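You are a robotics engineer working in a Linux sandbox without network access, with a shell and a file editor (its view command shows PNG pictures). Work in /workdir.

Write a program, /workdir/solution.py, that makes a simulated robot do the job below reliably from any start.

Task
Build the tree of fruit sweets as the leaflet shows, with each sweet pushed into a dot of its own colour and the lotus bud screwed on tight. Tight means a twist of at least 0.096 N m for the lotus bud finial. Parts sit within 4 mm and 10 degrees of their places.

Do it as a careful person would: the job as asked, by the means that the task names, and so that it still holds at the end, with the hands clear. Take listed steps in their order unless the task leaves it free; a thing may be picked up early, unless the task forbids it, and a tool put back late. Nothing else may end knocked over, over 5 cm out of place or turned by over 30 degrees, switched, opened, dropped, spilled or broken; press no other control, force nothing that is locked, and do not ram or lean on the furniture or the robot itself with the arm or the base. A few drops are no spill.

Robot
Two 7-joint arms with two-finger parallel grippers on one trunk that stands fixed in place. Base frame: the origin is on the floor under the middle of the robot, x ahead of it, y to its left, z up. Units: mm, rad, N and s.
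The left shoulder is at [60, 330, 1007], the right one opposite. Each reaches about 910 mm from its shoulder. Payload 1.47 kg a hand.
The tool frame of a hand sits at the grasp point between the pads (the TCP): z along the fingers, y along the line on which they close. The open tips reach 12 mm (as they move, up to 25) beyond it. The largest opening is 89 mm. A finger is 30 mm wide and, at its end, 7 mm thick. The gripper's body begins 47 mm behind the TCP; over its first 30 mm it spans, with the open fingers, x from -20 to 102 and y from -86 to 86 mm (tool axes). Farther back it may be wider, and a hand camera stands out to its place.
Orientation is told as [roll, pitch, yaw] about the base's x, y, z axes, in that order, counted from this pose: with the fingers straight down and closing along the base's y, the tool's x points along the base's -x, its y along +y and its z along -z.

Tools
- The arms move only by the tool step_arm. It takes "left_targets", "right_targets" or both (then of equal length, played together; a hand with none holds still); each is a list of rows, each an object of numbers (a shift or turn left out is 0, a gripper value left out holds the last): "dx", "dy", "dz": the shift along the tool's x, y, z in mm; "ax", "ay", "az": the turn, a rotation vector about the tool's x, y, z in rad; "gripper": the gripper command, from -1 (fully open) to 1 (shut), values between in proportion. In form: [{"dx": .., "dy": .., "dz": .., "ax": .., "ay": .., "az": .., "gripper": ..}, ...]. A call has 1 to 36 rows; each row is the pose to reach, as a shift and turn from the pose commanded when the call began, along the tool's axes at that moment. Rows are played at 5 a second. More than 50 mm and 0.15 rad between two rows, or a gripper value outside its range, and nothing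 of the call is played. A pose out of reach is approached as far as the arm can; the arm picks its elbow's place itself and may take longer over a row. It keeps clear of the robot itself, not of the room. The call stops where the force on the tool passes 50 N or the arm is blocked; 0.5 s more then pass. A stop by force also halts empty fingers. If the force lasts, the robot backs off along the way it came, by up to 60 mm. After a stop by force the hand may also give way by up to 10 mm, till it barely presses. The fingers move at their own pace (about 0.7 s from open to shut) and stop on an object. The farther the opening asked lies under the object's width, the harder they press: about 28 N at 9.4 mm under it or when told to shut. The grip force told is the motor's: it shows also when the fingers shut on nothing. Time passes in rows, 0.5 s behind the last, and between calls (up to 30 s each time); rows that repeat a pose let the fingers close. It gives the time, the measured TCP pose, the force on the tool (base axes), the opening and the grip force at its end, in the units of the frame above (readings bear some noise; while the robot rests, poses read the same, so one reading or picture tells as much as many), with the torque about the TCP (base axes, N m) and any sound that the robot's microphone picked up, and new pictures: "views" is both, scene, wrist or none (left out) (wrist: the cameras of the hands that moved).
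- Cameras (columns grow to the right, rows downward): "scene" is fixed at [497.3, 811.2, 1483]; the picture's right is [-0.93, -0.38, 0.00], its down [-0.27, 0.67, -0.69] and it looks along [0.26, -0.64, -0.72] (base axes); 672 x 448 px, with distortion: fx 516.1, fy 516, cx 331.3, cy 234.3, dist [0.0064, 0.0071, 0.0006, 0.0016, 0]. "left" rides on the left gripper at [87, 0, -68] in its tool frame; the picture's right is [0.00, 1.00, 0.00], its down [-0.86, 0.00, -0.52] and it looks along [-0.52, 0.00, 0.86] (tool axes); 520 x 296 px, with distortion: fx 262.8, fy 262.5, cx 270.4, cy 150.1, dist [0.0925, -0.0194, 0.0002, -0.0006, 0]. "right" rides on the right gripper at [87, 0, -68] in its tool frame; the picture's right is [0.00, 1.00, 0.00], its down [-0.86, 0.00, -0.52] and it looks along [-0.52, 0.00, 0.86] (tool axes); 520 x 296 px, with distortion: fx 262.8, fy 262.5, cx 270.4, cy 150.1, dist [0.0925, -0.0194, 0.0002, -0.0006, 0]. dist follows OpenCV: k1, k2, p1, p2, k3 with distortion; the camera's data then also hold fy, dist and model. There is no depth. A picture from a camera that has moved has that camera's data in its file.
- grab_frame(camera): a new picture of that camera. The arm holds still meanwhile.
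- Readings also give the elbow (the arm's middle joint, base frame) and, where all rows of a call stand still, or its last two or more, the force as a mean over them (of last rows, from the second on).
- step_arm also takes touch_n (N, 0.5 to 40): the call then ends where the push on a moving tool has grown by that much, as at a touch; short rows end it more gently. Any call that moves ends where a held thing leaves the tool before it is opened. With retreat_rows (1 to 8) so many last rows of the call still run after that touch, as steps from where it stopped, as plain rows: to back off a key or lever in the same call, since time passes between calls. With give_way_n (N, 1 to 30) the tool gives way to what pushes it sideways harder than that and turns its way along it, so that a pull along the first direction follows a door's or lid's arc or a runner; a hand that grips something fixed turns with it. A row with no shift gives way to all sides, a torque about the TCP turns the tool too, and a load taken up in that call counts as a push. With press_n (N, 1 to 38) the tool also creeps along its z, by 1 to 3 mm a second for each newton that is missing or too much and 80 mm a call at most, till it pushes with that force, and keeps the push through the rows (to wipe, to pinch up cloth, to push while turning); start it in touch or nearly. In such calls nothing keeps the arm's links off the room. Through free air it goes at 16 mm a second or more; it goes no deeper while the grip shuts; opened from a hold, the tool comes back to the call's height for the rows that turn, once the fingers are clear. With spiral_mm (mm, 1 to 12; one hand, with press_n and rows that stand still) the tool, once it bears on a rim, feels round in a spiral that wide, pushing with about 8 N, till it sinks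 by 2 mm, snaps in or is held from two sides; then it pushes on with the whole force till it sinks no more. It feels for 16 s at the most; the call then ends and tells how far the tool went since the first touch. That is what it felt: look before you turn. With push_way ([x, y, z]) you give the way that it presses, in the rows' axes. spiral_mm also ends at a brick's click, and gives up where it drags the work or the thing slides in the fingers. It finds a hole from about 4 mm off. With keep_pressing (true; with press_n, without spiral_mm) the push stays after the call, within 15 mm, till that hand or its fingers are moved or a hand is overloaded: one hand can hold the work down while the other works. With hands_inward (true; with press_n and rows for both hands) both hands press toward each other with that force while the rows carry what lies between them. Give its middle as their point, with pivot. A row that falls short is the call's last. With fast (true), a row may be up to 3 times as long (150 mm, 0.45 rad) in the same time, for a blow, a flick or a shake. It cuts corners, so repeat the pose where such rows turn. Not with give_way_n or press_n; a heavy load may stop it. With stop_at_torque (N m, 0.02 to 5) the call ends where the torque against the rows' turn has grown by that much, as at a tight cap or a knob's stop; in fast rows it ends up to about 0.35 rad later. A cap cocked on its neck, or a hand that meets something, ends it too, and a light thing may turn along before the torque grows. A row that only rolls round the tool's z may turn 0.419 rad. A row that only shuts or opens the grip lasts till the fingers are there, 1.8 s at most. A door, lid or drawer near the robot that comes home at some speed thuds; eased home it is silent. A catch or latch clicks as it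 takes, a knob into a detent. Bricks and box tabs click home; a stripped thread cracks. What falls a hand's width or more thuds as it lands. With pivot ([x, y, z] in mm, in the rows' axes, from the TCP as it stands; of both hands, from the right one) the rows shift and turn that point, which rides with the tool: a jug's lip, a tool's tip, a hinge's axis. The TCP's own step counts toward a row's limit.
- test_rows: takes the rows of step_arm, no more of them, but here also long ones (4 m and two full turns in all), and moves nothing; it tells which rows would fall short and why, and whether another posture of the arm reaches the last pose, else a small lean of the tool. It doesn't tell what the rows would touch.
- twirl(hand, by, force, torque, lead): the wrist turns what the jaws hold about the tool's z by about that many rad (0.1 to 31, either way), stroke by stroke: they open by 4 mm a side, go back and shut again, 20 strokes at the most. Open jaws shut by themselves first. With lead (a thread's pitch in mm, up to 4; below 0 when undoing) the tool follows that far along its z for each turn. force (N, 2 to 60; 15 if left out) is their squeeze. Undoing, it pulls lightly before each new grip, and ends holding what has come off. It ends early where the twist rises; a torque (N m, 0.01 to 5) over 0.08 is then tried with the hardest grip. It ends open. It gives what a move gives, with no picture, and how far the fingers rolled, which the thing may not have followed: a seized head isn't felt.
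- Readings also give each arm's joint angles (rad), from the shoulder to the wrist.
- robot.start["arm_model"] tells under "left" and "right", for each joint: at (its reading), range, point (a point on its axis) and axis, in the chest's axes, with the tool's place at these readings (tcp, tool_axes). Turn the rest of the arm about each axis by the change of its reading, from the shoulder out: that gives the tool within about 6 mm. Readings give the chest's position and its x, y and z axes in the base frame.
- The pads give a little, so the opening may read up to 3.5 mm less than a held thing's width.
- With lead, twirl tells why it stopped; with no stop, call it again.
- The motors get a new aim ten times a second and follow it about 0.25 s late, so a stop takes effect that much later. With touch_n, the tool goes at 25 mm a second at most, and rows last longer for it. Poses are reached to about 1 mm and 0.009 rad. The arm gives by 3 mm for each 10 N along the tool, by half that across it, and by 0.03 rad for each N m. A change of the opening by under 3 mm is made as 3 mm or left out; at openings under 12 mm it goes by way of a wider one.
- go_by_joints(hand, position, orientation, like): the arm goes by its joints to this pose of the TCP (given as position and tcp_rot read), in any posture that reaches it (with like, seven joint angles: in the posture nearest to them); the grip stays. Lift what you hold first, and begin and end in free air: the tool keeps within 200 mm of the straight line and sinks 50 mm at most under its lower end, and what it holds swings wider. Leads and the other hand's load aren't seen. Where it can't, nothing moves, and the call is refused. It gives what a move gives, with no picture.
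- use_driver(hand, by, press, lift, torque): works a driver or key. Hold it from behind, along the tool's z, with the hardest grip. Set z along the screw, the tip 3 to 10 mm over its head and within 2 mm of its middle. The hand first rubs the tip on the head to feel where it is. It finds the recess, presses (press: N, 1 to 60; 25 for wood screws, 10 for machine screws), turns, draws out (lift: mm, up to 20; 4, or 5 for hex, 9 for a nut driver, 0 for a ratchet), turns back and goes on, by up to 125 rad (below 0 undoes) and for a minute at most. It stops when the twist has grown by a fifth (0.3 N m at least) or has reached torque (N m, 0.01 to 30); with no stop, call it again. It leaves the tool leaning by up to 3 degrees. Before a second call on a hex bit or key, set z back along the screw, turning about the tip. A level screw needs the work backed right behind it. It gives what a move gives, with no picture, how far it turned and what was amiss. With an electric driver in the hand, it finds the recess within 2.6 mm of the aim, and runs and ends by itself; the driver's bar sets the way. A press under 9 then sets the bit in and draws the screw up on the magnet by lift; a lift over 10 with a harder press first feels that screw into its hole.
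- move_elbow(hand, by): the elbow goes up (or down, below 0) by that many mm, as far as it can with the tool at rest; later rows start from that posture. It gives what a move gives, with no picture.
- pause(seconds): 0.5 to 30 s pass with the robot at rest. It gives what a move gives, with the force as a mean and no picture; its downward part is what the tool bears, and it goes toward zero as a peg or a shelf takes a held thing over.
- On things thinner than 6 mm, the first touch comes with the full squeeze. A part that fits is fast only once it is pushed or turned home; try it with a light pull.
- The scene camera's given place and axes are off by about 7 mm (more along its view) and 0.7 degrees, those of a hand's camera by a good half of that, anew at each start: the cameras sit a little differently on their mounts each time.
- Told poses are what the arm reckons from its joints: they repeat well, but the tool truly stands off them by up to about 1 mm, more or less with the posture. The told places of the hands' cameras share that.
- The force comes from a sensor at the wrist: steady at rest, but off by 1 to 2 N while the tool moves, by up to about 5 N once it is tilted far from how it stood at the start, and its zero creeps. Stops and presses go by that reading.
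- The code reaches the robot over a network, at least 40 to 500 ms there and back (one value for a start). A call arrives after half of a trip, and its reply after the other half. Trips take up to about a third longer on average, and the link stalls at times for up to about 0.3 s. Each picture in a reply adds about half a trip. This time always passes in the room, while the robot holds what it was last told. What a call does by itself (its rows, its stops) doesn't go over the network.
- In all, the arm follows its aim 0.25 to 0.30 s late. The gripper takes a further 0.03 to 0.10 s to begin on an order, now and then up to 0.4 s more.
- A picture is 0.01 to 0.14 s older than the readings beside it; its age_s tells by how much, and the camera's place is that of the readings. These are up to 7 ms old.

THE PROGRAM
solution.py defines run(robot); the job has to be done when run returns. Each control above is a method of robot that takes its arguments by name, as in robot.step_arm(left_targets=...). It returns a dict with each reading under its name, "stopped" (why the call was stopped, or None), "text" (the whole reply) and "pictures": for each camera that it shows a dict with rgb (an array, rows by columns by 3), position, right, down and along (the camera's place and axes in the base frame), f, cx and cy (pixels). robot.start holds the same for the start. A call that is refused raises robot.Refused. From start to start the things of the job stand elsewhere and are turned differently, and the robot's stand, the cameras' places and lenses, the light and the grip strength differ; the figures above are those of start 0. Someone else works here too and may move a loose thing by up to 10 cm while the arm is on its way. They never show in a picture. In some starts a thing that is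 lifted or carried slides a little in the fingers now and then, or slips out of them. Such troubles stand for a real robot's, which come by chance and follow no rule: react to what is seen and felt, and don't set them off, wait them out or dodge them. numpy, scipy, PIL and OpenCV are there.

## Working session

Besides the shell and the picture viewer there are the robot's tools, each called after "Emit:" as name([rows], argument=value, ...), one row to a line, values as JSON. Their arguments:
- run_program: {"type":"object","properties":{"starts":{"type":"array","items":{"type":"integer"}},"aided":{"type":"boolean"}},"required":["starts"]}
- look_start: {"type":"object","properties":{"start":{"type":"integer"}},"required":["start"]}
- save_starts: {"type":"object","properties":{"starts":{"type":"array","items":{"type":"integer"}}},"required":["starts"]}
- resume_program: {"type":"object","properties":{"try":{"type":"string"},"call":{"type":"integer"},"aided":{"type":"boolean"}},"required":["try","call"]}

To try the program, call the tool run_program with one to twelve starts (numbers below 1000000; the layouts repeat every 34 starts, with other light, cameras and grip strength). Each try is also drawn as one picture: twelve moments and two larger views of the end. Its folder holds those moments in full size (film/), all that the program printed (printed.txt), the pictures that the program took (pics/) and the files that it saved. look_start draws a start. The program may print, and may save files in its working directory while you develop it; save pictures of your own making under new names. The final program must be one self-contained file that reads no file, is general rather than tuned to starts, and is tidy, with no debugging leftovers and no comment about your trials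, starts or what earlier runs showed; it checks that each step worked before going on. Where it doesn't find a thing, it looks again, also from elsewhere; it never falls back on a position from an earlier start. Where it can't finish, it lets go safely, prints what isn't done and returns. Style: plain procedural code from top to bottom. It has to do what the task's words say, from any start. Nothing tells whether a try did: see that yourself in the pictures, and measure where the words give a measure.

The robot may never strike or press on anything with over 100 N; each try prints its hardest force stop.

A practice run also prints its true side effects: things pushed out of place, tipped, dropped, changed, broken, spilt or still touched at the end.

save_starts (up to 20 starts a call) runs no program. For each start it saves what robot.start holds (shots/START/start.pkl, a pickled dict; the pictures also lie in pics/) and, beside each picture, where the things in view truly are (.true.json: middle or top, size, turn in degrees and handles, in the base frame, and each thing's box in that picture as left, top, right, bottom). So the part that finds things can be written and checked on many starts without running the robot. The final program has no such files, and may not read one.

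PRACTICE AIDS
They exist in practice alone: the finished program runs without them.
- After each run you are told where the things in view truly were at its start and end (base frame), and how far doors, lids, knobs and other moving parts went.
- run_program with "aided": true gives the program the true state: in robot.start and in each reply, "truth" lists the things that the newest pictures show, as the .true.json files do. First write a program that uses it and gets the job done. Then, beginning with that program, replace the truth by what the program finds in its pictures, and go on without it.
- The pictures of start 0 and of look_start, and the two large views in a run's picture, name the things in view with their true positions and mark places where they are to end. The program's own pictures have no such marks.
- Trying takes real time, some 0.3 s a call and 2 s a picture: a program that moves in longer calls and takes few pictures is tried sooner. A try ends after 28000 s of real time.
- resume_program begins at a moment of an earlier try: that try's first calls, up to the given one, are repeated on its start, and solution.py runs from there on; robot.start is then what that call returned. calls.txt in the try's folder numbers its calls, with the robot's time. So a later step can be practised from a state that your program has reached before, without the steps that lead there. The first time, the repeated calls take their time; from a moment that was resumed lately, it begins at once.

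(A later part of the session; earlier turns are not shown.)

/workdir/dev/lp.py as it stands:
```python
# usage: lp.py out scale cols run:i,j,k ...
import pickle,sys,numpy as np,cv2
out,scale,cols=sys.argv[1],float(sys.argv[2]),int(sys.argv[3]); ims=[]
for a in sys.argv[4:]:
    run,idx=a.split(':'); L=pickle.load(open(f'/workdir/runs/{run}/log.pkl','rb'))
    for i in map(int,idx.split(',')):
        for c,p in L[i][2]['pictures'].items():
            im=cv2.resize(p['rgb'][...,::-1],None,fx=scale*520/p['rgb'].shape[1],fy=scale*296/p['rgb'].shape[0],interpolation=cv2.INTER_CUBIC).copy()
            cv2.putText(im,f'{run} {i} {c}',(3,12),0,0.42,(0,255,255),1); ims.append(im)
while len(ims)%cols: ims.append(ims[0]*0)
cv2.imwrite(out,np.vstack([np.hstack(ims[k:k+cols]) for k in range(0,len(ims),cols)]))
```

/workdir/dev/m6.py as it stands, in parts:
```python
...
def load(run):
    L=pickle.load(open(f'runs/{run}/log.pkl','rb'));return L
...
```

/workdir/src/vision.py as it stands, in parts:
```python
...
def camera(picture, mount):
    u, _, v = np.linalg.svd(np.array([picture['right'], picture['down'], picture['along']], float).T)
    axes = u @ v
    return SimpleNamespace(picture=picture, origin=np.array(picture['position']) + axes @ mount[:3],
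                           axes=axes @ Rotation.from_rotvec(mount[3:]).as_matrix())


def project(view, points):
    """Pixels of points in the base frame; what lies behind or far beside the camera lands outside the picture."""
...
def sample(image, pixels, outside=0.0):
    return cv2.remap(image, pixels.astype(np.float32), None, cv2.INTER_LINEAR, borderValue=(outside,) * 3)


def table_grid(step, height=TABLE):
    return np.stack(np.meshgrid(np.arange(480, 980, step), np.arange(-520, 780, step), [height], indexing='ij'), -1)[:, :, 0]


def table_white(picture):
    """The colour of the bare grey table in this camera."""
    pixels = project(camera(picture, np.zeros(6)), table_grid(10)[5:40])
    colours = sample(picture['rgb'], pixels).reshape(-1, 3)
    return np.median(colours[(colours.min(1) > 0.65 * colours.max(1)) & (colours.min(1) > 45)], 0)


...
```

Emit:
run_program(starts=[112,113,114,115,116,117,118,119,120,121,122,123], aided=true)

```text
start 112: the program ran to its end; ended at 1017 s after 409 calls; force stops 0; side effects: none; picture: runs/017_start112/film.png
truly, at the start (base frame, mm): gold pedestal middle [714.0, 170.0, 752.0], turned -55.0 degrees; large leaf tier middle [791.0, 440.0, 756.0], turned -90.0 degrees; mango sweet middle [616.0, -103.0, 751.0], turned -92.0 degrees; chilli sweet middle [658.0, -148.0, 754.0], turned -92.0 degrees; mango sweet middle [569.0, -189.0, 751.0], turned -92.0 degrees; chilli sweet middle [613.0, -191.0, 754.0], turned -92.0 degrees; mango sweet middle [572.0, -101.0, 751.0], turned -92.0 degrees; chilli sweet middle [655.0, -236.0, 754.0], turned -92.0 degrees; medium leaf tier middle [835.0, -34.0, 757.0], turned -67.0 degrees; orange sweet middle [617.0, -59.0, 746.0], turned -92.0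 degrees; mangosteen sweet middle [660.0, -104.0, 747.0], turned -92.0 degrees; orange sweet middle [611.0, -235.0, 746.0], turned -92.0 degrees; mangosteen sweet middle [570.0, -145.0, 747.0], turned -92.0 degrees; orange sweet middle [661.0, -60.0, 746.0], turned -92.0 degrees; mangosteen sweet middle [567.0, -233.0, 747.0], turned -92.0 degrees; small leaf tier middle [591.0, 344.0, 756.0], turned -96.0 degrees
truly, at the end (base frame, mm): gold pedestal middle [596.0, 127.0, 752.0], turned -54.0 degrees; large leaf tier middle [596.0, 127.0, 808.0], turned -177.0 degrees; mango sweet middle [600.0, 45.0, 796.0], turned -58.0 degrees; chilli sweet middle [527.0, 83.0, 799.0], turned -69.0 degrees; mango sweet middle [665.0, 170.0, 797.0], turned -28.0 degrees; chilli sweet middle [592.0, 209.0, 800.0], turned -61.0 degrees; medium leaf tier middle [596.0, 127.0, 868.0], turned -60.0 degrees; orange sweet middle [622.0, 172.0, 851.0], turned -26.0 degrees; mangosteen sweet middle [570.0, 172.0, 852.0], turned -87.0 degrees; orange sweet middle [543.0, 127.0, 851.0], turned -77.0 degrees; mangosteen sweet middle [648.0, 126.0, 852.0], turned -72.0 degrees; orange sweet middle [622.0, 81.0, 851.0], turned -89.0 degrees; mangosteen sweet middle [570.0, 81.0, 852.0], turned -74.0 degrees; small leaf tier middle [596.0, 127.0, 928.0], turned 179.0 degrees; rose apple sweet middle [596.0, 93.0, 914.0], turned -24.0 degrees; rose apple sweet middle [625.0, 143.0, 914.0], turned -30.0 degrees
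Done: the tree is built and the bud is tight.
real 4037 calls 409

start 113: the program ran to its end; ended at 998 s after 388 calls; force stops 0; side effects: none; picture: runs/017_start113/film.png
truly, at the start (base frame, mm): gold pedestal middle [702.0, 170.0, 752.0], turned -110.0 degrees; large leaf tier middle [795.0, 401.0, 756.0], turned -82.0 degrees; mango sweet middle [607.0, -79.0, 751.0], turned -82.0 degrees; chilli sweet middle [656.0, -116.0, 754.0], turned -82.0 degrees; mango sweet middle [576.0, -172.0, 751.0], turned -82.0 degrees; chilli sweet middle [619.0, -166.0, 754.0], turned -82.0 degrees; mango sweet middle [563.0, -85.0, 751.0], turned -82.0 degrees; chilli sweet middle [669.0, -203.0, 754.0], turned -82.0 degrees; medium leaf tier middle [824.0, -100.0, 757.0], turned -91.0 degrees; orange sweet middle [601.0, -35.0, 746.0], turned -82.0 degrees; mangosteen sweet middle [650.0, -73.0, 747.0], turned -82.0 degrees; orange sweet middle [625.0, -210.0, 746.0], turned -82.0 degrees; mangosteen sweet middle [569.0, -129.0, 747.0], turned -82.0 degrees; orange sweet middle [644.0, -29.0, 746.0], turned -82.0 degrees; mangosteen sweet middle [582.0, -216.0, 747.0], turned -82.0 degrees; small leaf tier middle [593.0, 360.0, 756.0], turned -90.0 degrees
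truly, at the end (base frame, mm): large leaf tier middle [589.0, 140.0, 808.0], turned -107.0 degrees; mango sweet middle [571.0, 219.0, 797.0], turned -60.0 degrees; chilli sweet middle [650.0, 195.0, 799.0], turned -43.0 degrees; mango sweet middle [529.0, 85.0, 797.0], turned -51.0 degrees; mango sweet middle [668.0, 115.0, 796.0], turned -64.0 degrees; chilli sweet middle [607.0, 60.0, 799.0], turned -60.0 degrees; medium leaf tier middle [589.0, 140.0, 868.0], turned -110.0 degrees; orange sweet middle [641.0, 149.0, 851.0], turned -75.0 degrees; mangosteen sweet middle [622.0, 99.0, 852.0], turned -66.0 degrees; orange sweet middle [571.0, 91.0, 851.0], turned -61.0 degrees; mangosteen sweet middle [607.0, 189.0, 852.0], turned -3.0 degrees; small leaf tier middle [589.0, 140.0, 928.0], turned -111.0 degrees; rose apple sweet middle [563.0, 119.0, 914.0], turned -62.0 degrees; rose apple sweet middle [621.0, 128.0, 914.0], turned -70.0 degrees; rose apple sweet middle [584.0, 173.0, 914.0], turned -116.0 degrees; lotus bud finial middle [589.0, 140.0, 976.0], turned -108.0 degrees
Done: the tree is built and the bud is tight.
real 3874 calls 388

start 114: the program ran to its end; ended at 1611 s after 781 calls; force stops 0; side effects: chup sweet on the floor; picture: runs/017_start114/film.png
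truly, at the start (base frame, mm): gold pedestal middle [767.0, 168.0, 752.0], turned -111.0 degrees; large leaf tier middle [784.0, 444.0, 756.0], turned -80.0 degrees; mango sweet middle [600.0, -100.0, 751.0], turned -86.0 degrees; chilli sweet middle [647.0, -140.0, 754.0], turned -86.0 degrees; mango sweet middle [562.0, -190.0, 751.0], turned -86.0 degrees; chilli sweet middle [606.0, -187.0, 754.0], turned -86.0 degrees; mango sweet middle [556.0, -103.0, 751.0], turned -86.0 degrees; chilli sweet middle [653.0, -228.0, 754.0], turned -86.0 degrees; medium leaf tier middle [799.0, -15.0, 757.0], turned -97.0 degrees; orange sweet middle [597.0, -56.0, 746.0], turned -86.0 degrees; mangosteen sweet middle [644.0, -97.0, 747.0], turned -86.0 degrees; orange sweet middle [609.0, -231.0, 746.0], turned -86.0 degrees; mangosteen sweet middle [559.0, -146.0, 747.0], turned -86.0 degrees; orange sweet middle [641.0, -53.0, 746.0], turned -86.0 degrees; mangosteen sweet middle [565.0, -234.0, 747.0], turned -86.0 degrees; small leaf tier middle [579.0, 239.0, 756.0], turned -87.0 degrees
truly, at the end (base frame, mm): gold pedestal middle [587.0, 119.0, 752.0], turned -113.0 degrees; large leaf tier middle [587.0, 119.0, 808.0], turned -116.0 degrees; chilli sweet middle [654.0, 165.0, 799.0], turned -34.0 degrees; mango sweet middle [519.0, 74.0, 797.0], turned -57.0 degrees; chilli sweet middle [593.0, 37.0, 799.0], turned -70.0 degrees; mango sweet middle [581.0, 201.0, 797.0], turned -30.0 degrees; medium leaf tier middle [587.0, 119.0, 868.0], turned -119.0 degrees; orange sweet middle [639.0, 121.0, 851.0], turned -69.0 degrees; mangosteen sweet middle [614.0, 75.0, 852.0], turned -80.0 degrees; orange sweet middle [562.0, 73.0, 851.0], turned -64.0 degrees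; small leaf tier middle [587.0, 119.0, 928.0], turned -117.0 degrees; rose apple sweet middle [558.0, 101.0, 914.0], turned 112.0 degrees; rose apple sweet middle [585.0, 153.0, 914.0], turned -125.0 degrees; rose apple sweet middle [617.0, 104.0, 914.0], turned -69.0 degrees; lotus bud finial middle [587.0, 119.0, 976.0], turned 133.0 degrees
!  the mangosteen has fallen out of sight
Done: the tree is built and the bud is tight.
real 7399 calls 781

start 115: the program ran to its end; ended at 67 s after 31 calls; force stops 0; side effects: none; picture: runs/017_start115/film.png
truly, at the start (base frame, mm): gold pedestal middle [698.0, 142.0, 752.0], turned -81.0 degrees; large leaf tier middle [804.0, 391.0, 756.0], turned -88.0 degrees; mango sweet middle [624.0, -101.0, 751.0], turned -97.0 degrees; chilli sweet middle [663.0, -150.0, 754.0], turned -97.0 degrees; mango sweet middle [570.0, -183.0, 751.0], turned -97.0 degrees; chilli sweet middle [613.0, -188.0, 754.0], turned -97.0 degrees; mango sweet middle [581.0, -96.0, 751.0], turned -97.0 degrees; chilli sweet middle [652.0, -238.0, 754.0], turned -97.0 degrees; medium leaf tier middle [815.0, -97.0, 757.0], turned -76.0 degrees; orange sweet middle [630.0, -57.0, 746.0], turned -97.0 degrees; mangosteen sweet middle [668.0, -107.0, 747.0], turned -97.0 degrees; orange sweet middle [608.0, -232.0, 746.0], turned -97.0 degrees; mangosteen sweet middle [575.0, -139.0, 747.0], turned -97.0 degrees; orange sweet middle [673.0, -63.0, 746.0], turned -97.0 degrees; mangosteen sweet middle [564.0, -227.0, 747.0], turned -97.0 degrees; small leaf tier middle [612.0, 355.0, 756.0], turned -91.0 degrees
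truly, at the end (base frame, mm): gold pedestal middle [698.0, 142.0, 752.0], turned -81.0 degrees; large leaf tier middle [804.0, 391.0, 756.0], turned -88.0 degrees; mango sweet middle [624.0, -101.0, 751.0], turned -97.0 degrees; chilli sweet middle [663.0, -150.0, 754.0], turned -97.0 degrees; mango sweet middle [570.0, -183.0, 751.0], turned -97.0 degrees; chilli sweet middle [613.0, -188.0, 754.0], turned -97.0 degrees; mango sweet middle [581.0, -96.0, 751.0], turned -97.0 degrees; chilli sweet middle [652.0, -238.0, 754.0], turned -97.0 degrees; medium leaf tier middle [815.0, -97.0, 757.0], turned -76.0 degrees; orange sweet middle [630.0, -57.0, 746.0], turned -97.0 degrees; mangosteen sweet middle [668.0, -107.0, 747.0], turned -97.0 degrees; orange sweet middle [608.0, -232.0, 746.0], turned -97.0 degrees; mangosteen sweet middle [575.0, -139.0, 747.0], turned -97.0 degrees; orange sweet middle [673.0, -63.0, 746.0], turned -97.0 degrees; mangosteen sweet middle [564.0, -227.0, 747.0], turned -97.0 degrees; small leaf tier middle [612.0, 355.0, 756.0], turned -91.0 degrees
  return _methods._mean(a, axis=axis, dtype=dtype,
  ret = um.true_divide(
Not done: the large tier is nowhere to be seen. Missing from the tree: large tier, medium tier, small tier, th
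real 147 calls 31

start 116: the program ran to its end; ended at 893 s after 388 calls; force stops 0; side effects: none; picture: runs/017_start116/film.png
truly, at the start (base frame, mm): gold pedestal middle [709.0, 133.0, 752.0], turned -109.0 degrees; large leaf tier middle [812.0, 383.0, 756.0], turned -89.0 degrees; mango sweet middle [625.0, -48.0, 751.0], turned -102.0 degrees; chilli sweet middle [659.0, -100.0, 754.0], turned -102.0 degrees; mango sweet middle [564.0, -125.0, 751.0], turned -102.0 degrees; chilli sweet middle [607.0, -134.0, 754.0], turned -102.0 degrees; mango sweet middle [582.0, -39.0, 751.0], turned -102.0 degrees; chilli sweet middle [642.0, -186.0, 754.0], turned -102.0 degrees; medium leaf tier middle [824.0, -47.0, 757.0], turned -96.0 degrees; orange sweet middle [634.0, -5.0, 746.0], turned -102.0 degrees; mangosteen sweet middle [668.0, -57.0, 747.0], turned -102.0 degrees; orange sweet middle [598.0, -177.0, 746.0], turned -102.0 degrees; mangosteen sweet middle [573.0, -82.0, 747.0], turned -102.0 degrees; orange sweet middle [677.0, -14.0, 746.0], turned -102.0 degrees; mangosteen sweet middle [555.0, -168.0, 747.0], turned -102.0 degrees; small leaf tier middle [589.0, 351.0, 756.0], turned -77.0 degrees
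truly, at the end (base frame, mm): gold pedestal middle [591.0, 175.0, 752.0], turned -111.0 degrees; large leaf tier middle [591.0, 175.0, 808.0], turned -114.0 degrees; chilli sweet middle [599.0, 93.0, 799.0], turned -61.0 degrees; mango sweet middle [583.0, 256.0, 796.0], turned -51.0 degrees; chilli sweet middle [658.0, 223.0, 799.0], turned -83.0 degrees; mango sweet middle [525.0, 127.0, 797.0], turned -97.0 degrees; chilli sweet middle [517.0, 208.0, 800.0], turned -58.0 degrees; medium leaf tier middle [591.0, 175.0, 868.0], turned -117.0 degrees; orange sweet middle [644.0, 178.0, 851.0], turned -96.0 degrees; orange sweet middle [567.0, 128.0, 851.0], turned -84.0 degrees; mangosteen sweet middle [615.0, 221.0, 852.0], turned -31.0 degrees; mangosteen sweet middle [620.0, 131.0, 852.0], turned -84.0 degrees; small leaf tier middle [591.0, 175.0, 928.0], turned -119.0 degrees; rose apple sweet middle [563.0, 157.0, 914.0], turned -86.0 degrees; rose apple sweet middle [590.0, 208.0, 914.0], turned -154.0 degrees; rose apple sweet middle [621.0, 159.0, 914.0], turned -92.0 degrees
Done: the tree is built and the bud is tight.
real 3702 calls 388

start 117: the program ran to its end; ended at 1066 s after 467 calls; force stops 0; side effects: chup sweet on the floor; chup sweet on the floor; picture: runs/017_start117/film.png
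truly, at the start (base frame, mm): gold pedestal middle [742.0, 156.0, 752.0], turned -96.0 degrees; large leaf tier middle [800.0, 433.0, 756.0], turned -87.0 degrees; mango sweet middle [607.0, -70.0, 751.0], turned -90.0 degrees; chilli sweet middle [651.0, -114.0, 754.0], turned -90.0 degrees; mango sweet middle [562.0, -158.0, 751.0], turned -90.0 degrees; chilli sweet middle [606.0, -158.0, 754.0], turned -90.0 degrees; mango sweet middle [563.0, -70.0, 751.0], turned -90.0 degrees; chilli sweet middle [650.0, -202.0, 754.0], turned -90.0 degrees; medium leaf tier middle [830.0, -57.0, 757.0], turned -100.0 degrees; orange sweet middle [607.0, -26.0, 746.0], turned -90.0 degrees; mangosteen sweet middle [651.0, -70.0, 747.0], turned -90.0 degrees; orange sweet middle [606.0, -202.0, 746.0], turned -90.0 degrees; mangosteen sweet middle [563.0, -114.0, 747.0], turned -90.0 degrees; orange sweet middle [651.0, -26.0, 746.0], turned -90.0 degrees; mangosteen sweet middle [562.0, -202.0, 747.0], turned -90.0 degrees; small leaf tier middle [599.0, 338.0, 756.0], turned -79.0 degrees
truly, at the end (base frame, mm): large leaf tier middle [602.0, 154.0, 808.0], turned -95.0 degrees; mango sweet middle [567.0, 228.0, 797.0], turned -104.0 degrees; chilli sweet middle [520.0, 161.0, 800.0], turned -60.0 degrees; mango sweet middle [555.0, 87.0, 797.0], turned -100.0 degrees; chilli sweet middle [648.0, 221.0, 799.0], turned -84.0 degrees; mango sweet middle [683.0, 148.0, 796.0], turned -64.0 degrees; chilli sweet middle [636.0, 80.0, 799.0], turned -73.0 degrees; medium leaf tier middle [602.0, 154.0, 868.0], turned -98.0 degrees; orange sweet middle [650.0, 174.0, 851.0], turned -64.0 degrees; mangosteen sweet middle [643.0, 121.0, 852.0], turned -70.0 degrees; orange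 sweet middle [595.0, 102.0, 851.0], turned -55.0 degrees; mangosteen sweet middle [608.0, 206.0, 852.0], turned -114.0 degrees; orange sweet middle [1.0, -493.0, 12.0], turned 173.0 degrees; mangosteen sweet middle [553.0, 134.0, 852.0], turned -68.0 degrees; small leaf tier middle [601.0, 154.0, 928.0], turned -98.0 degrees; rose apple sweet middle [581.0, 128.0, 914.0], turned -62.0 degrees
!  the orange has fallen out of sight
!  the rose apple has fallen out of sight
Done: the tree is built and the bud is tight.
real 3978 calls 467

start 118: the program ran to its end; ended at 1581 s after 713 calls; force stops 0; side effects: none; picture: runs/017_start118/film.png
truly, at the start (base frame, mm): gold pedestal middle [758.0, 167.0, 752.0], turned -64.0 degrees; large leaf tier middle [797.0, 398.0, 756.0], turned -85.0 degrees; mango sweet middle [619.0, -27.0, 751.0], turned -88.0 degrees; chilli sweet middle [665.0, -70.0, 754.0], turned -88.0 degrees; mango sweet middle [579.0, -117.0, 751.0], turned -88.0 degrees; chilli sweet middle [623.0, -115.0, 754.0], turned -88.0 degrees; mango sweet middle [575.0, -29.0, 751.0], turned -88.0 degrees; chilli sweet middle [668.0, -158.0, 754.0], turned -88.0 degrees; medium leaf tier middle [830.0, -35.0, 757.0], turned -86.0 degrees; orange sweet middle [617.0, 16.0, 746.0], turned -88.0 degrees; mangosteen sweet middle [663.0, -26.0, 747.0], turned -88.0 degrees; orange sweet middle [624.0, -159.0, 746.0], turned -88.0 degrees; mangosteen sweet middle [577.0, -73.0, 747.0], turned -88.0 degrees; orange sweet middle [661.0, 18.0, 746.0], turned -88.0 degrees; mangosteen sweet middle [580.0, -161.0, 747.0], turned -88.0 degrees; small leaf tier middle [595.0, 300.0, 756.0], turned -89.0 degrees
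truly, at the end (base frame, mm): large leaf tier middle [602.0, 197.0, 808.0], turned -67.0 degrees; chilli sweet middle [668.0, 147.0, 799.0], turned -57.0 degrees; mango sweet middle [677.0, 229.0, 796.0], turned -50.0 degrees; chilli sweet middle [612.0, 278.0, 799.0], turned -83.0 degrees; mango sweet middle [592.0, 115.0, 797.0], turned -61.0 degrees; medium leaf tier middle [602.0, 197.0, 868.0], turned -70.0 degrees; orange sweet middle [635.0, 237.0, 851.0], turned -38.0 degrees; mangosteen sweet middle [654.0, 188.0, 852.0], turned -66.0 degrees; orange sweet middle [620.0, 147.0, 851.0], turned -102.0 degrees; small leaf tier middle [601.0, 197.0, 928.0], turned -71.0 degrees; rose apple sweet middle [595.0, 164.0, 914.0], turned 30.0 degrees; rose apple sweet middle [576.0, 219.0, 914.0], turned 146.0 degrees; rose apple sweet middle [633.0, 207.0, 914.0], turned -42.0 degrees; lotus bud finial middle [601.0, 197.0, 976.0], turned -25.0 degrees
Done: the tree is built and the bud is tight.
real 7365 calls 713

start 119: the program ran to its end; ended at 644 s after 348 calls; force stops 0; side effects: none; picture: runs/017_start119/film.png
truly, at the start (base frame, mm): gold pedestal middle [727.0, 105.0, 752.0], turned -84.0 degrees; large leaf tier middle [789.0, 331.0, 757.0], turned -98.0 degrees; mango sweet middle [633.0, -64.0, 751.0], turned -86.0 degrees; chilli sweet middle [680.0, -105.0, 754.0], turned -86.0 degrees; mango sweet middle [595.0, -155.0, 751.0], turned -86.0 degrees; chilli sweet middle [639.0, -152.0, 754.0], turned -86.0 degrees; mango sweet middle [589.0, -67.0, 751.0], turned -86.0 degrees; chilli sweet middle [686.0, -193.0, 754.0], turned -86.0 degrees; medium leaf tier middle [838.0, -67.0, 757.0], turned -82.0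 degrees; orange sweet middle [630.0, -20.0, 746.0], turned -86.0 degrees; mangosteen sweet middle [677.0, -61.0, 747.0], turned -86.0 degrees; orange sweet middle [642.0, -196.0, 746.0], turned -86.0 degrees; mangosteen sweet middle [592.0, -111.0, 747.0], turned -86.0 degrees; orange sweet middle [674.0, -17.0, 746.0], turned -86.0 degrees; mangosteen sweet middle [598.0, -199.0, 747.0], turned -86.0 degrees; small leaf tier middle [599.0, 302.0, 756.0], turned -82.0 degrees
truly, at the end (base frame, mm): large leaf tier middle [602.0, 136.0, 808.0], turned -82.0 degrees; mango sweet middle [551.0, 199.0, 797.0], turned -89.0 degrees; chilli sweet middle [632.0, 211.0, 799.0], turned -71.0 degrees; mango sweet middle [572.0, 59.0, 797.0], turned -109.0 degrees; chilli sweet middle [520.0, 123.0, 800.0], turned -58.0 degrees; mango sweet middle [683.0, 148.0, 796.0], turned -31.0 degrees; chilli sweet middle [653.0, 71.0, 799.0], turned -64.0 degrees; medium leaf tier middle [602.0, 136.0, 868.0], turned -80.0 degrees; orange sweet middle [642.0, 170.0, 851.0], turned -41.0 degrees; mangosteen sweet middle [651.0, 118.0, 852.0], turned -62.0 degrees; orange sweet middle [611.0, 84.0, 851.0], turned -38.0 degrees; mangosteen sweet middle [593.0, 188.0, 852.0], turned -93.0 degrees; orange sweet middle [552.0, 153.0, 852.0], turned -74.0 degrees; mangosteen sweet middle [562.0, 102.0, 852.0], turned -62.0 degrees; small leaf tier middle [577.0, 343.0, 745.0], turned -83.0 degrees; rose apple sweet middle [683.0, -149.0, 749.0], turned -86.0 degrees
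Not done: the small tier has fallen out of sight. Missing from the tree: small tier, the tightened bud and 3 s
real 2114 calls 348

start 120: the program ran to its end; ended at 447 s after 231 calls; force stops 0; side effects: none; picture: runs/017_start120/film.png
truly, at the start (base frame, mm): gold pedestal middle [721.0, 158.0, 752.0], turned -57.0 degrees; large leaf tier middle [786.0, 426.0, 757.0], turned -96.0 degrees; mango sweet middle [625.0, -51.0, 751.0], turned -95.0 degrees; chilli sweet middle [666.0, -98.0, 754.0], turned -95.0 degrees; mango sweet middle [574.0, -135.0, 751.0], turned -95.0 degrees; chilli sweet middle [618.0, -139.0, 754.0], turned -95.0 degrees; mango sweet middle [582.0, -47.0, 751.0], turned -95.0 degrees; chilli sweet middle [659.0, -186.0, 754.0], turned -95.0 degrees; medium leaf tier middle [802.0, -37.0, 757.0], turned -96.0 degrees; orange sweet middle [629.0, -7.0, 746.0], turned -95.0 degrees; mangosteen sweet middle [669.0, -55.0, 747.0], turned -95.0 degrees; orange sweet middle [615.0, -183.0, 746.0], turned -95.0 degrees; mangosteen sweet middle [578.0, -91.0, 747.0], turned -95.0 degrees; orange sweet middle [673.0, -11.0, 746.0], turned -95.0 degrees; mangosteen sweet middle [571.0, -179.0, 747.0], turned -95.0 degrees; small leaf tier middle [597.0, 326.0, 756.0], turned -92.0 degrees
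truly, at the end (base frame, mm): gold pedestal middle [603.0, 151.0, 752.0], turned -57.0 degrees; large leaf tier middle [603.0, 151.0, 808.0], turned -176.0 degrees; mango sweet middle [609.0, 69.0, 796.0], turned -112.0 degrees; chilli sweet middle [675.0, 117.0, 800.0], turned -93.0 degrees; mango sweet middle [530.0, 187.0, 796.0], turned -54.0 degrees; chilli sweet middle [598.0, 232.0, 800.0], turned -76.0 degrees; mango sweet middle [672.0, 196.0, 797.0], turned -56.0 degrees; chilli sweet middle [536.0, 105.0, 799.0], turned -65.0 degrees; medium leaf tier middle [720.0, 84.0, 798.0], turned -84.0 degrees; mangosteen sweet middle [571.0, -179.0, 747.0], turned -95.0 degrees; small leaf tier middle [597.0, 326.0, 756.0], turned -92.0 degrees; lotus bud finial middle [567.0, 415.0, 744.0], turned -71.0 degrees
Not done: the medium tier has fallen out of sight. Missing from the tree: medium tier, small tier, the tighten
real 1248 calls 231

start 121: the program ran to its end; ended at 1831 s after 770 calls; force stops 0; side effects: none; picture: runs/017_start121/film.png
truly, at the start (base frame, mm): gold pedestal middle [749.0, 153.0, 752.0], turned -97.0 degrees; large leaf tier middle [802.0, 387.0, 756.0], turned -81.0 degrees; mango sweet middle [624.0, -116.0, 751.0], turned -88.0 degrees; chilli sweet middle [670.0, -159.0, 754.0], turned -88.0 degrees; mango sweet middle [583.0, -205.0, 751.0], turned -88.0 degrees; chilli sweet middle [627.0, -204.0, 754.0], turned -88.0 degrees; mango sweet middle [580.0, -117.0, 751.0], turned -88.0 degrees; chilli sweet middle [672.0, -247.0, 754.0], turned -88.0 degrees; medium leaf tier middle [783.0, -63.0, 757.0], turned -88.0 degrees; orange sweet middle [623.0, -72.0, 746.0], turned -88.0 degrees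; mangosteen sweet middle [668.0, -115.0, 747.0], turned -88.0 degrees; orange sweet middle [628.0, -248.0, 746.0], turned -88.0 degrees; mangosteen sweet middle [582.0, -161.0, 747.0], turned -88.0 degrees; orange sweet middle [667.0, -71.0, 746.0], turned -88.0 degrees; mangosteen sweet middle [584.0, -249.0, 747.0], turned -88.0 degrees; small leaf tier middle [597.0, 364.0, 756.0], turned -70.0 degrees
truly, at the end (base frame, mm): large leaf tier middle [598.0, 93.0, 808.0], turned 141.0 degrees; mango sweet middle [568.0, 170.0, 797.0], turned -51.0 degrees; chilli sweet middle [517.0, 106.0, 799.0], turned -65.0 degrees; mango sweet middle [547.0, 30.0, 796.0], turned -62.0 degrees; chilli sweet middle [649.0, 157.0, 800.0], turned -65.0 degrees; mango sweet middle [679.0, 81.0, 797.0], turned -39.0 degrees; chilli sweet middle [628.0, 17.0, 799.0], turned -70.0 degrees; medium leaf tier middle [598.0, 93.0, 868.0], turned -102.0 degrees; orange sweet middle [648.0, 110.0, 851.0], turned -60.0 degrees; mangosteen sweet middle [548.0, 77.0, 852.0], turned -73.0 degrees; orange sweet middle [559.0, 128.0, 851.0], turned -112.0 degrees; mangosteen sweet middle [637.0, 58.0, 852.0], turned -83.0 degrees; orange sweet middle [587.0, 42.0, 851.0], turned -100.0 degrees; mangosteen sweet middle [609.0, 144.0, 852.0], turned -45.0 degrees; small leaf tier middle [597.0, 93.0, 928.0], turned -102.0 degrees; rose apple sweet middle [574.0, 69.0, 914.0], turned -62.0 degrees
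Done: the tree is built and the bud is tight.
real 8373 calls 770

start 122: the program ran to its end; ended at 1040 s after 443 calls; force stops 0; side effects: none; picture: runs/017_start122/film.png
truly, at the start (base frame, mm): gold pedestal middle [752.0, 160.0, 752.0], turned -84.0 degrees; large leaf tier middle [772.0, 374.0, 756.0], turned -87.0 degrees; mango sweet middle [607.0, -39.0, 751.0], turned -88.0 degrees; chilli sweet middle [652.0, -82.0, 754.0], turned -88.0 degrees; mango sweet middle [565.0, -129.0, 751.0], turned -88.0 degrees; chilli sweet middle [609.0, -127.0, 754.0], turned -88.0 degrees; mango sweet middle [563.0, -41.0, 751.0], turned -88.0 degrees; chilli sweet middle [655.0, -170.0, 754.0], turned -88.0 degrees; medium leaf tier middle [792.0, -90.0, 757.0], turned -120.0 degrees; orange sweet middle [605.0, 5.0, 746.0], turned -88.0 degrees; mangosteen sweet middle [651.0, -38.0, 747.0], turned -88.0 degrees; orange sweet middle [611.0, -171.0, 746.0], turned -88.0 degrees; mangosteen sweet middle [564.0, -85.0, 747.0], turned -88.0 degrees; orange sweet middle [649.0, 6.0, 746.0], turned -88.0 degrees; mangosteen sweet middle [567.0, -173.0, 747.0], turned -88.0 degrees; small leaf tier middle [596.0, 347.0, 756.0], turned -86.0 degrees
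truly, at the end (base frame, mm): large leaf tier middle [611.0, 176.0, 808.0], turned -85.0 degrees; mango sweet middle [577.0, 102.0, 797.0], turned -55.0 degrees; chilli sweet middle [646.0, 251.0, 799.0], turned -90.0 degrees; mango sweet middle [693.0, 184.0, 796.0], turned -54.0 degrees; chilli sweet middle [659.0, 109.0, 799.0], turned -97.0 degrees; mango sweet middle [564.0, 243.0, 797.0], turned -57.0 degrees; chilli sweet middle [530.0, 169.0, 800.0], turned -60.0 degrees; medium leaf tier middle [611.0, 176.0, 868.0], turned -88.0 degrees; orange sweet middle [655.0, 204.0, 851.0], turned -56.0 degrees; mangosteen sweet middle [658.0, 152.0, 852.0], turned -62.0 degrees; orange sweet middle [614.0, 123.0, 851.0], turned -108.0 degrees; mangosteen sweet middle [609.0, 228.0, 852.0], turned -105.0 degrees; orange sweet middle [565.0, 200.0, 851.0], turned -81.0 degrees; mangosteen sweet middle [567.0, 148.0, 852.0], turned -70.0 degrees; small leaf tier middle [611.0, 177.0, 928.0], turned -88.0 degrees; rose apple sweet middle [596.0, 147.0, 914.0], turned -45.0 degrees
Done: the tree is built and the bud is tight.
real 3936 calls 443

start 123: the program ran to its end; ended at 961 s after 389 calls; force stops 0; side effects: none; picture: runs/017_start123/film.png
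truly, at the start (base frame, mm): gold pedestal middle [723.0, 158.0, 752.0], turned -106.0 degrees; large leaf tier middle [788.0, 447.0, 756.0], turned -82.0 degrees; mango sweet middle [625.0, -119.0, 751.0], turned -94.0 degrees; chilli sweet middle [665.0, -166.0, 754.0], turned -94.0 degrees; mango sweet middle [574.0, -203.0, 751.0], turned -94.0 degrees; chilli sweet middle [618.0, -207.0, 754.0], turned -94.0 degrees; mango sweet middle [581.0, -116.0, 751.0], turned -94.0 degrees; chilli sweet middle [659.0, -254.0, 754.0], turned -94.0 degrees; medium leaf tier middle [794.0, -38.0, 757.0], turned -98.0 degrees; orange sweet middle [628.0, -75.0, 746.0], turned -94.0 degrees; mangosteen sweet middle [669.0, -122.0, 747.0], turned -94.0 degrees; orange sweet middle [615.0, -251.0, 746.0], turned -94.0 degrees; mangosteen sweet middle [578.0, -160.0, 747.0], turned -94.0 degrees; orange sweet middle [672.0, -78.0, 746.0], turned -94.0 degrees; mangosteen sweet middle [571.0, -247.0, 747.0], turned -94.0 degrees; small leaf tier middle [586.0, 343.0, 756.0], turned -85.0 degrees
truly, at the end (base frame, mm): gold pedestal middle [596.0, 109.0, 752.0], turned -103.0 degrees; large leaf tier middle [596.0, 109.0, 808.0], turned -106.0 degrees; chilli sweet middle [517.0, 132.0, 800.0], turned -59.0 degrees; mango sweet middle [538.0, 52.0, 797.0], turned -107.0 degrees; chilli sweet middle [616.0, 29.0, 799.0], turned -69.0 degrees; mango sweet middle [675.0, 87.0, 796.0], turned -34.0 degrees; chilli sweet middle [655.0, 166.0, 799.0], turned -64.0 degrees; medium leaf tier middle [596.0, 109.0, 868.0], turned -109.0 degrees; orange sweet middle [648.0, 119.0, 851.0], turned -73.0 degrees; mangosteen sweet middle [631.0, 69.0, 852.0], turned -81.0 degrees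; mangosteen sweet middle [614.0, 159.0, 852.0], turned -124.0 degrees; orange sweet middle [579.0, 59.0, 851.0], turned -78.0 degrees; mangosteen sweet middle [545.0, 99.0, 852.0], turned -70.0 degrees; small leaf tier middle [596.0, 109.0, 928.0], turned -110.0 degrees; rose apple sweet middle [570.0, 87.0, 914.0], turned -74.0 degrees; rose apple sweet middle [628.0, 97.0, 914.0], turned -88.0 degrees
Done: the tree is built and the bud is tight.
real 3652 calls 389
```

```bash
cd /workdir && cat runs/017_start115/dev.txt | cut -c1-200 | head -70; python - <<'EOF'
import pickle,sys; sys.path[:0]=['src']
from job import *
L=pickle.load(open('runs/017_start115/log.pkl','rb'))
for n,p in L[0][2]['pictures'].items():
    c=sample(p['rgb'],project(camera(p,np.zeros(6)),table_grid(10)[5:40])).reshape(-1,3); print(n,table_white(p),(c.max(1)>0).mean(),np.median(c[c.max(1)>0],0) if (c.max(1)>0).any() else None,p['position'])
cv2.imwrite('/tmp/a.png',np.hstack([cv2.resize(p['rgb'][...,::-1],(520,296)) for p in L[0][2]['pictures'].values()]))
EOF
```

```text
> survey real 0
  #1 4.0 l 0 [ 460.   530.1 1047.2] [  -0.1   -0.2 -153.4] F [0.0, 0.3, 0.1] T 0.0 w 88.8 0.0  
  #2 7.7 r 0 [ 460.3 -529.9 1046.5] [  0.    0.  153.4] F [0.0, 0.1, -0.2] T 0.0 w 88.8 0.0  
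> calibrate left real 17
  #3 14.8 l 23 [760.7 379.7 871.3] [-0.3  0.  46.8] F [0.1, 0.2, 0.1] T 0.0 w 88.8 0.0  
  #4 look left
  #5 18.2 l 11 [760.7 380.3 870.5] [  0.   -0.2 115.2] F [0.1, 0.1, 0.0] T -0.01 w 88.8 0.0  
  #6 look left
  #7 21.6 l 11 [759.7 380.  870.3] [  -0.1    0.  -175.9] F [0.0, 0.1, 0.1] T -0.01 w 88.8 0.1  
  #8 look left
  #9 25.0 l 11 [760.4 380.1 869.5] [   0.     0.  -107.4] F [0.1, 0.1, -0.1] T 0.0 w 88.8 0.0  
  #10 look left
> locate large tier real 54
  #11 29.7 l 11 [780.3 381.  921.6] [  -0.1   26.1 -176. ] F [-0.2, 0.2, 0.0] T -0.02 w 88.8 0.0  
  #12 look left
> measured_in large tier real 64
  = False [801. 383. 720.] 2.9 err [-3. -8.] 0.9 foot 720.0
  #13 33.4 l 12 [755.3 423.7 915.8] [   0.2    5.4 -101.4] F [0.0, 0.2, 0.0] T -0.01 w 88.8 0.0  
  #14 look left
> measured_in large tier real 72
  = False [801. 383. 720.] 2.9 err [-3. -8.] 0.9 foot 720.0
  #15 39.1 l 22 [762.1 335.8 915.6] [ -0.2   5.5 109.4] F [0.0, 0.3, 0.0] T 0.0 w 88.8 0.1  
  #16 look left
> measured_in large tier real 83
  = False [801. 383. 720.] 2.9 err [-3. -8.] 0.9 foot 720.0
  #17 look scene
  #18 43.2 l 12 [780.  381.5 920.9] [   0.4   25.8 -175.6] F [-0.1, 0.2, 0.1] T -0.03 w 88.8 0.1  
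  #19 look left
> measured_in large tier real 93
  = False [801. 383. 720.] 2.9 err [-3. -8.] 0.9 foot 720.0
  #20 46.1 l 7 [ 676.2  542.5 1041.4] [  -0.2   28.3 -161.1] F [0.0, 0.3, -0.2] T -0.03 w 88.8 0.0  
  #21 look left
> measured_in large tier real 100
  = False [801. 383. 720.] 2.9 err [-3. -8.] 0.9 foot 720.0
  #22 48.9 l 7 [ 675.1  300.5 1040. ] [ -0.3  28.7 177.1] F [-0.1, 0.1, 0.0] T -0.02 w 88.8 0.0  
  #23 look left
> measured_in large tier real 107
  = False [801. 383. 720.] 2.9 err [-3. -8.] 0.9 foot 720.0
  #24 51.8 l 7 [ 676.6   59.8 1040.5] [ -0.1  28.5 156.4] F [-0.2, 0.2, -0.2] T -0.02 w 88.8 0.1  
  #25 look left
> measured_in large tier real 114
  = False [801. 383. 720.] 2.9 err [-3. -8.] 0.9 foot 720.0
  #26 55.9 l 13 [ 459.9  530.6 1046.1] [  0.1   0.2 156.2] F [0.0, -0.1, -0.2] T -0.01 w 88.8 0.1  
  #27 57.8 l 0 [ 460.2  530.2 1046.8] [   0.1    0.1 -153.5] F [0.1, 0.2, -0.2] T -0.01 w 88.8 0.1  
  #28 61.4 r 10 [ 674.2 -205.9 1040.9] [   0.    28.7 -168.6] F [0.5, -0.5, 0.0] T 0.04 w 88.8 0.1  
  #29 look right
> measured_in large tier real 135
  = False [801. 383. 720.] 2.9 err [-3. -8.] 0.9 foot 720.0
Not done: the large tier is nowhere to be seen. Missing from the tree: large tier, medium tier, small tier, the tightened bud and 15 sweets.
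  #30 65.4 r 10 [ 461.3 -529.7 1047.2] [   0.     0.  -168.2] F [0.1, 0.0, 0.3] T 0.01 w 88.8 0.0  
  #31 67.1 r 0 [ 460.3 -529.7 1047.2] [  0.    0.  153.5] F [0.2, 0.1, 0.5] T 0.01 w 88.8 0.0  
real 147 calls 31
scene [141. 128. 107.] 0.8586813186813187 [127. 109.  86.] [ 641.2  766.1 1626.8]
right [112. 109.  92.] 0.6116483516483516 [108.  99.  81.] [ 312.8 -234.3 1145.8]
left [nan nan nan] 0.6613186813186813 [13. 11.  6.] [ 363.7  106.4 1071.9]
numpy/_core/fromnumeric.py:3860: RuntimeWarning: Mean of empty slice.
  return _methods._mean(a, axis=axis, dtype=dtype,
numpy/_core/_methods.py:136: RuntimeWarning: invalid value encountered in divide
  ret = um.true_divide(
```

View /tmp/a.png

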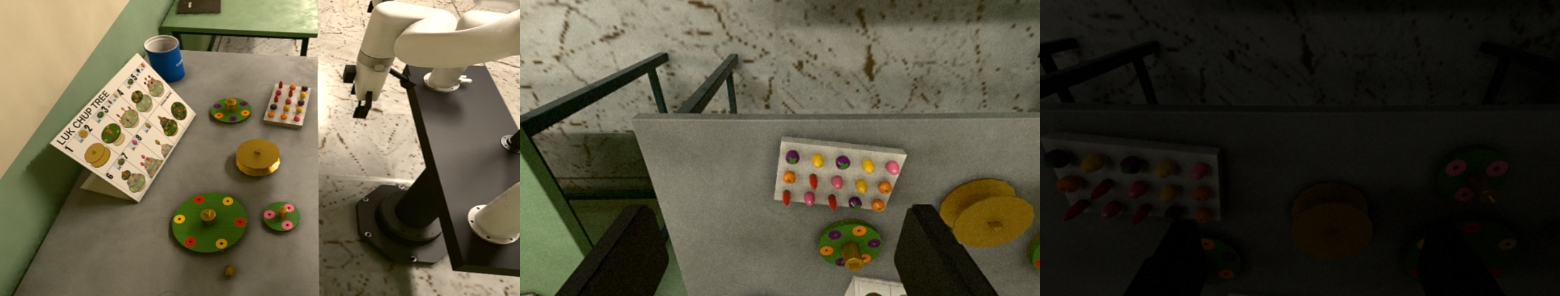

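```bash
cd /workdir && python dev/lp.py /tmp/a.png 0.7 3 017_start115:4,8,12,14,21,23,25,17,29; python - <<'EOF'
import pickle,sys,glob; sys.path[:0]=['src']
from job import *
import warnings; warnings.simplefilter('ignore')
R=[]
for f in sorted(glob.glob('shots/*/start.pkl')):
    s=pickle.load(open(f,'rb')); R.append((min(table_white(p).mean() for p in s['pictures'].values()),f,[table_white(p).round() for p in s['pictures'].values()]))
print(len(R)); [print(r) for r in sorted(R,key=lambda r:np.nan_to_num(r[0]))[:6]]
L=pickle.load(open('runs/017_start115/log.pkl','rb'))
print({k:v for k,v in L[0][2]['pictures']['left'].items() if k!='rgb'})
EOF
```

```text
34
(np.float64(74.5), 'shots/17/start.pkl', [array([82., 77., 64.]), array([130., 125., 105.]), array([112., 111.,  93.])])
(np.float64(79.0), 'shots/33/start.pkl', [array([77., 81., 79.]), array([123., 128., 122.]), array([102., 106., 100.])])
(np.float64(82.33333333333333), 'shots/8/start.pkl', [array([85., 85., 77.]), array([91., 91., 84.]), array([110., 109.,  98.])])
(np.float64(85.0), 'shots/13/start.pkl', [array([113., 105.,  94.]), array([106., 101.,  91.]), array([92., 87., 76.])])
(np.float64(88.66666666666667), 'shots/7/start.pkl', [array([97., 93., 76.]), array([120., 112.,  93.]), array([113., 102.,  84.])])
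(np.float64(89.0), 'shots/0/start.pkl', [array([112., 113., 100.]), array([89., 94., 84.]), array([105., 103.,  89.])])
{'position': array([ 363.7,  106.4, 1071.9]), 'right': array([6.e-04, 1.e+00, 5.e-04]), 'down': array([ 8.558e-01, -8.000e-04,  5.174e-01]), 'along': array([ 5.174e-01,  2.000e-04, -8.558e-01]), 'f': 262.8, 'cx': 270.4, 'cy': 150.1, 'fy': 262.5, 'dist': array([ 0.0925, -0.0194,  0.0002, -0.0006,  0.    ]), 'model': 'radial', 'age_s': 0.041}
```

View /tmp/a.png

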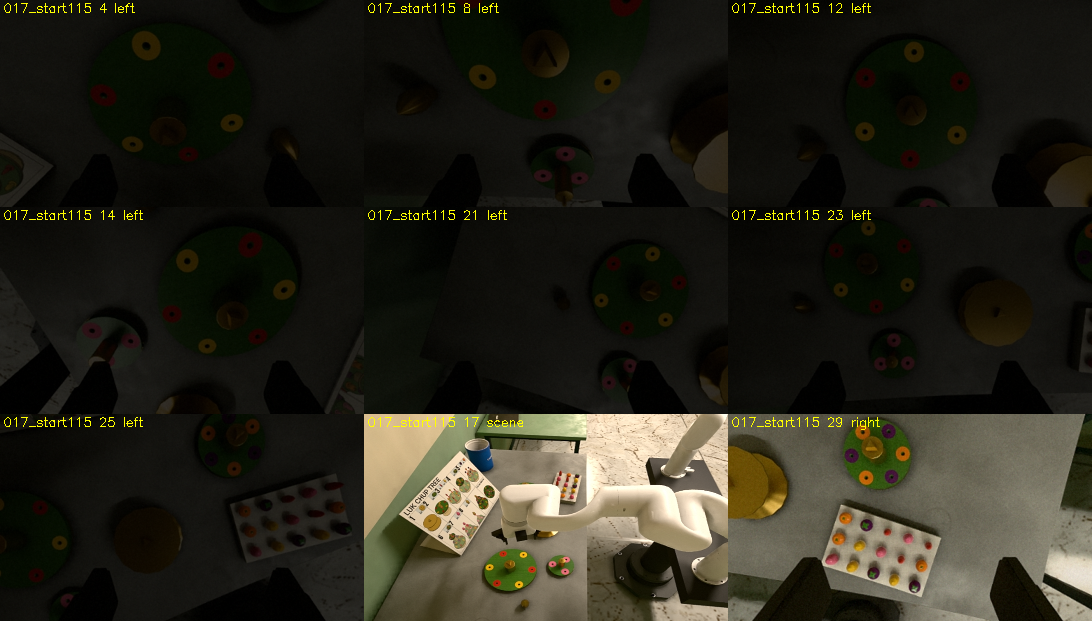

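Emit:
save_starts(starts=[115,300,301,302,303,304,305,306,307,308,309,310,311,312,313,314,315,316,317,318])

```text
shots/115: start.pkl, pics/000_scene.true.json, pics/000_right.true.json, pics/000_left.true.json
shots/300: start.pkl, pics/000_scene.true.json, pics/000_right.true.json, pics/000_left.true.json
shots/301: start.pkl, pics/000_scene.true.json, pics/000_right.true.json, pics/000_left.true.json
shots/302: start.pkl, pics/000_scene.true.json, pics/000_right.true.json, pics/000_left.true.json
shots/303: start.pkl, pics/000_scene.true.json, pics/000_right.true.json, pics/000_left.true.json
shots/304: start.pkl, pics/000_scene.true.json, pics/000_right.true.json, pics/000_left.true.json
shots/305: start.pkl, pics/000_scene.true.json, pics/000_right.true.json, pics/000_left.true.json
shots/306: start.pkl, pics/000_scene.true.json, pics/000_right.true.json, pics/000_left.true.json
shots/307: start.pkl, pics/000_scene.true.json, pics/000_right.true.json, pics/000_left.true.json
shots/308: start.pkl, pics/000_scene.true.json, pics/000_right.true.json, pics/000_left.true.json
shots/309: start.pkl, pics/000_scene.true.json, pics/000_right.true.json, pics/000_left.true.json
shots/310: start.pkl, pics/000_scene.true.json, pics/000_right.true.json, pics/000_left.true.json
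shots/311: start.pkl, pics/000_scene.true.json, pics/000_right.true.json, pics/000_left.true.json
shots/312: start.pkl, pics/000_scene.true.json, pics/000_right.true.json, pics/000_left.true.json
shots/313: start.pkl, pics/000_scene.true.json, pics/000_right.true.json, pics/000_left.true.json
shots/314: start.pkl, pics/000_scene.true.json, pics/000_right.true.json, pics/000_left.true.json
shots/315: start.pkl, pics/000_scene.true.json, pics/000_right.true.json, pics/000_left.true.json
shots/316: start.pkl, pics/000_scene.true.json, pics/000_right.true.json, pics/000_left.true.json
shots/317: start.pkl, pics/000_scene.true.json, pics/000_right.true.json, pics/000_left.true.json
shots/318: start.pkl, pics/000_scene.true.json, pics/000_right.true.json, pics/000_left.true.json
```

```bash
cd /workdir && python - <<'EOF'
import pickle,sys,glob; sys.path[:0]=['src']
from job import *
np.set_printoptions(suppress=True,precision=1,linewidth=200)
L=pickle.load(open('runs/017_start115/log.pkl','rb'))
for i in (0,4,8,12,21,25):
    p=L[i][2]['pictures']['left']; c=sample(p['rgb'],project(camera(p,np.zeros(6)),table_grid(10)[5:40])).reshape(-1,3); c=c[c.max(1)>0]
    print(i,np.percentile(c,[10,30,50,70,90],axis=0).tolist(),p['rgb'].max(),p['rgb'].min())
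ims=[np.clip((L[i][2]['pictures']['left']['rgb'][...,::-1]/np.array([13,17,19.]))*110,0,255).astype(np.uint8) for i in (0,8,12,25)]
cv2.imwrite('/tmp/a.png',np.vstack([np.hstack(ims[:2]),np.hstack(ims[2:])]))
EOF
```

```text
0 [[2.0, 2.0, 0.0], [8.0, 7.0, 2.0], [13.0, 11.0, 6.0], [16.0, 14.0, 10.0], [19.0, 17.0, 14.0]] 45 0
4 [[3.0, 4.0, 0.0], [6.0, 10.0, 1.0], [11.0, 12.0, 6.0], [14.0, 14.0, 9.0], [17.0, 16.0, 12.0]] 50 0
8 [[3.0, 3.0, 0.0], [9.0, 11.0, 3.0], [15.0, 15.0, 9.0], [20.0, 20.0, 15.0], [29.0, 28.0, 23.0]] 51 0
12 [[3.0, 3.0, 0.0], [8.0, 11.0, 2.0], [13.0, 14.0, 8.0], [18.0, 17.0, 12.0], [24.0, 22.0, 18.0]] 51 0
21 [[4.0, 5.0, 1.0], [12.0, 12.100000000000023, 7.0], [15.0, 14.0, 10.0], [17.0, 16.0, 12.0], [21.0, 20.0, 16.0]] 48 0
25 [[4.0, 5.0, 0.0], [14.0, 12.0, 3.0], [18.0, 17.0, 13.0], [20.0, 19.0, 16.0], [28.0, 24.0, 20.0]] 50 0
```

View /tmp/a.png

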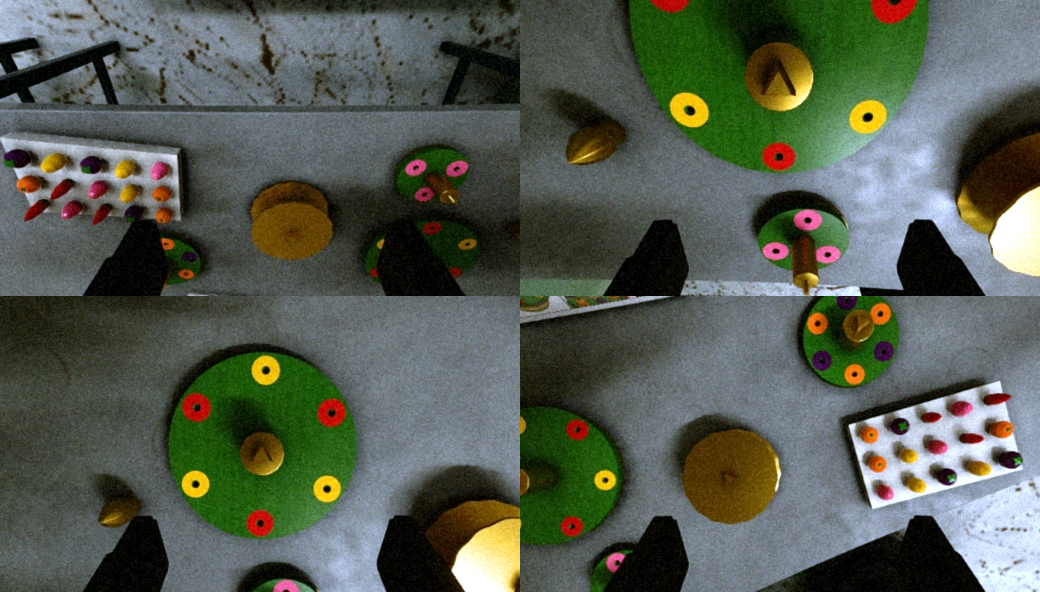

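Emit:
save_starts(starts=[319,320,321,322,323,324,325,326,327,328,329,330,331,332,333,334,335,336,337,338])

```text
shots/319: start.pkl, pics/000_scene.true.json, pics/000_right.true.json, pics/000_left.true.json
shots/320: start.pkl, pics/000_scene.true.json, pics/000_right.true.json, pics/000_left.true.json
shots/321: start.pkl, pics/000_scene.true.json, pics/000_right.true.json, pics/000_left.true.json
shots/322: start.pkl, pics/000_scene.true.json, pics/000_right.true.json, pics/000_left.true.json
shots/323: start.pkl, pics/000_scene.true.json, pics/000_right.true.json, pics/000_left.true.json
shots/324: start.pkl, pics/000_scene.true.json, pics/000_right.true.json, pics/000_left.true.json
shots/325: start.pkl, pics/000_scene.true.json, pics/000_right.true.json, pics/000_left.true.json
shots/326: start.pkl, pics/000_scene.true.json, pics/000_right.true.json, pics/000_left.true.json
shots/327: start.pkl, pics/000_scene.true.json, pics/000_right.true.json, pics/000_left.true.json
shots/328: start.pkl, pics/000_scene.true.json, pics/000_right.true.json, pics/000_left.true.json
shots/329: start.pkl, pics/000_scene.true.json, pics/000_right.true.json, pics/000_left.true.json
shots/330: start.pkl, pics/000_scene.true.json, pics/000_right.true.json, pics/000_left.true.json
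shots/331: start.pkl, pics/000_scene.true.json, pics/000_right.true.json, pics/000_left.true.json
shots/332: start.pkl, pics/000_scene.true.json, pics/000_right.true.json, pics/000_left.true.json
shots/333: start.pkl, pics/000_scene.true.json, pics/000_right.true.json, pics/000_left.true.json
shots/334: start.pkl, pics/000_scene.true.json, pics/000_right.true.json, pics/000_left.true.json
shots/335: start.pkl, pics/000_scene.true.json, pics/000_right.true.json, pics/000_left.true.json
shots/336: start.pkl, pics/000_scene.true.json, pics/000_right.true.json, pics/000_left.true.json
shots/337: start.pkl, pics/000_scene.true.json, pics/000_right.true.json, pics/000_left.true.json
shots/338: start.pkl, pics/000_scene.true.json, pics/000_right.true.json, pics/000_left.true.json
```

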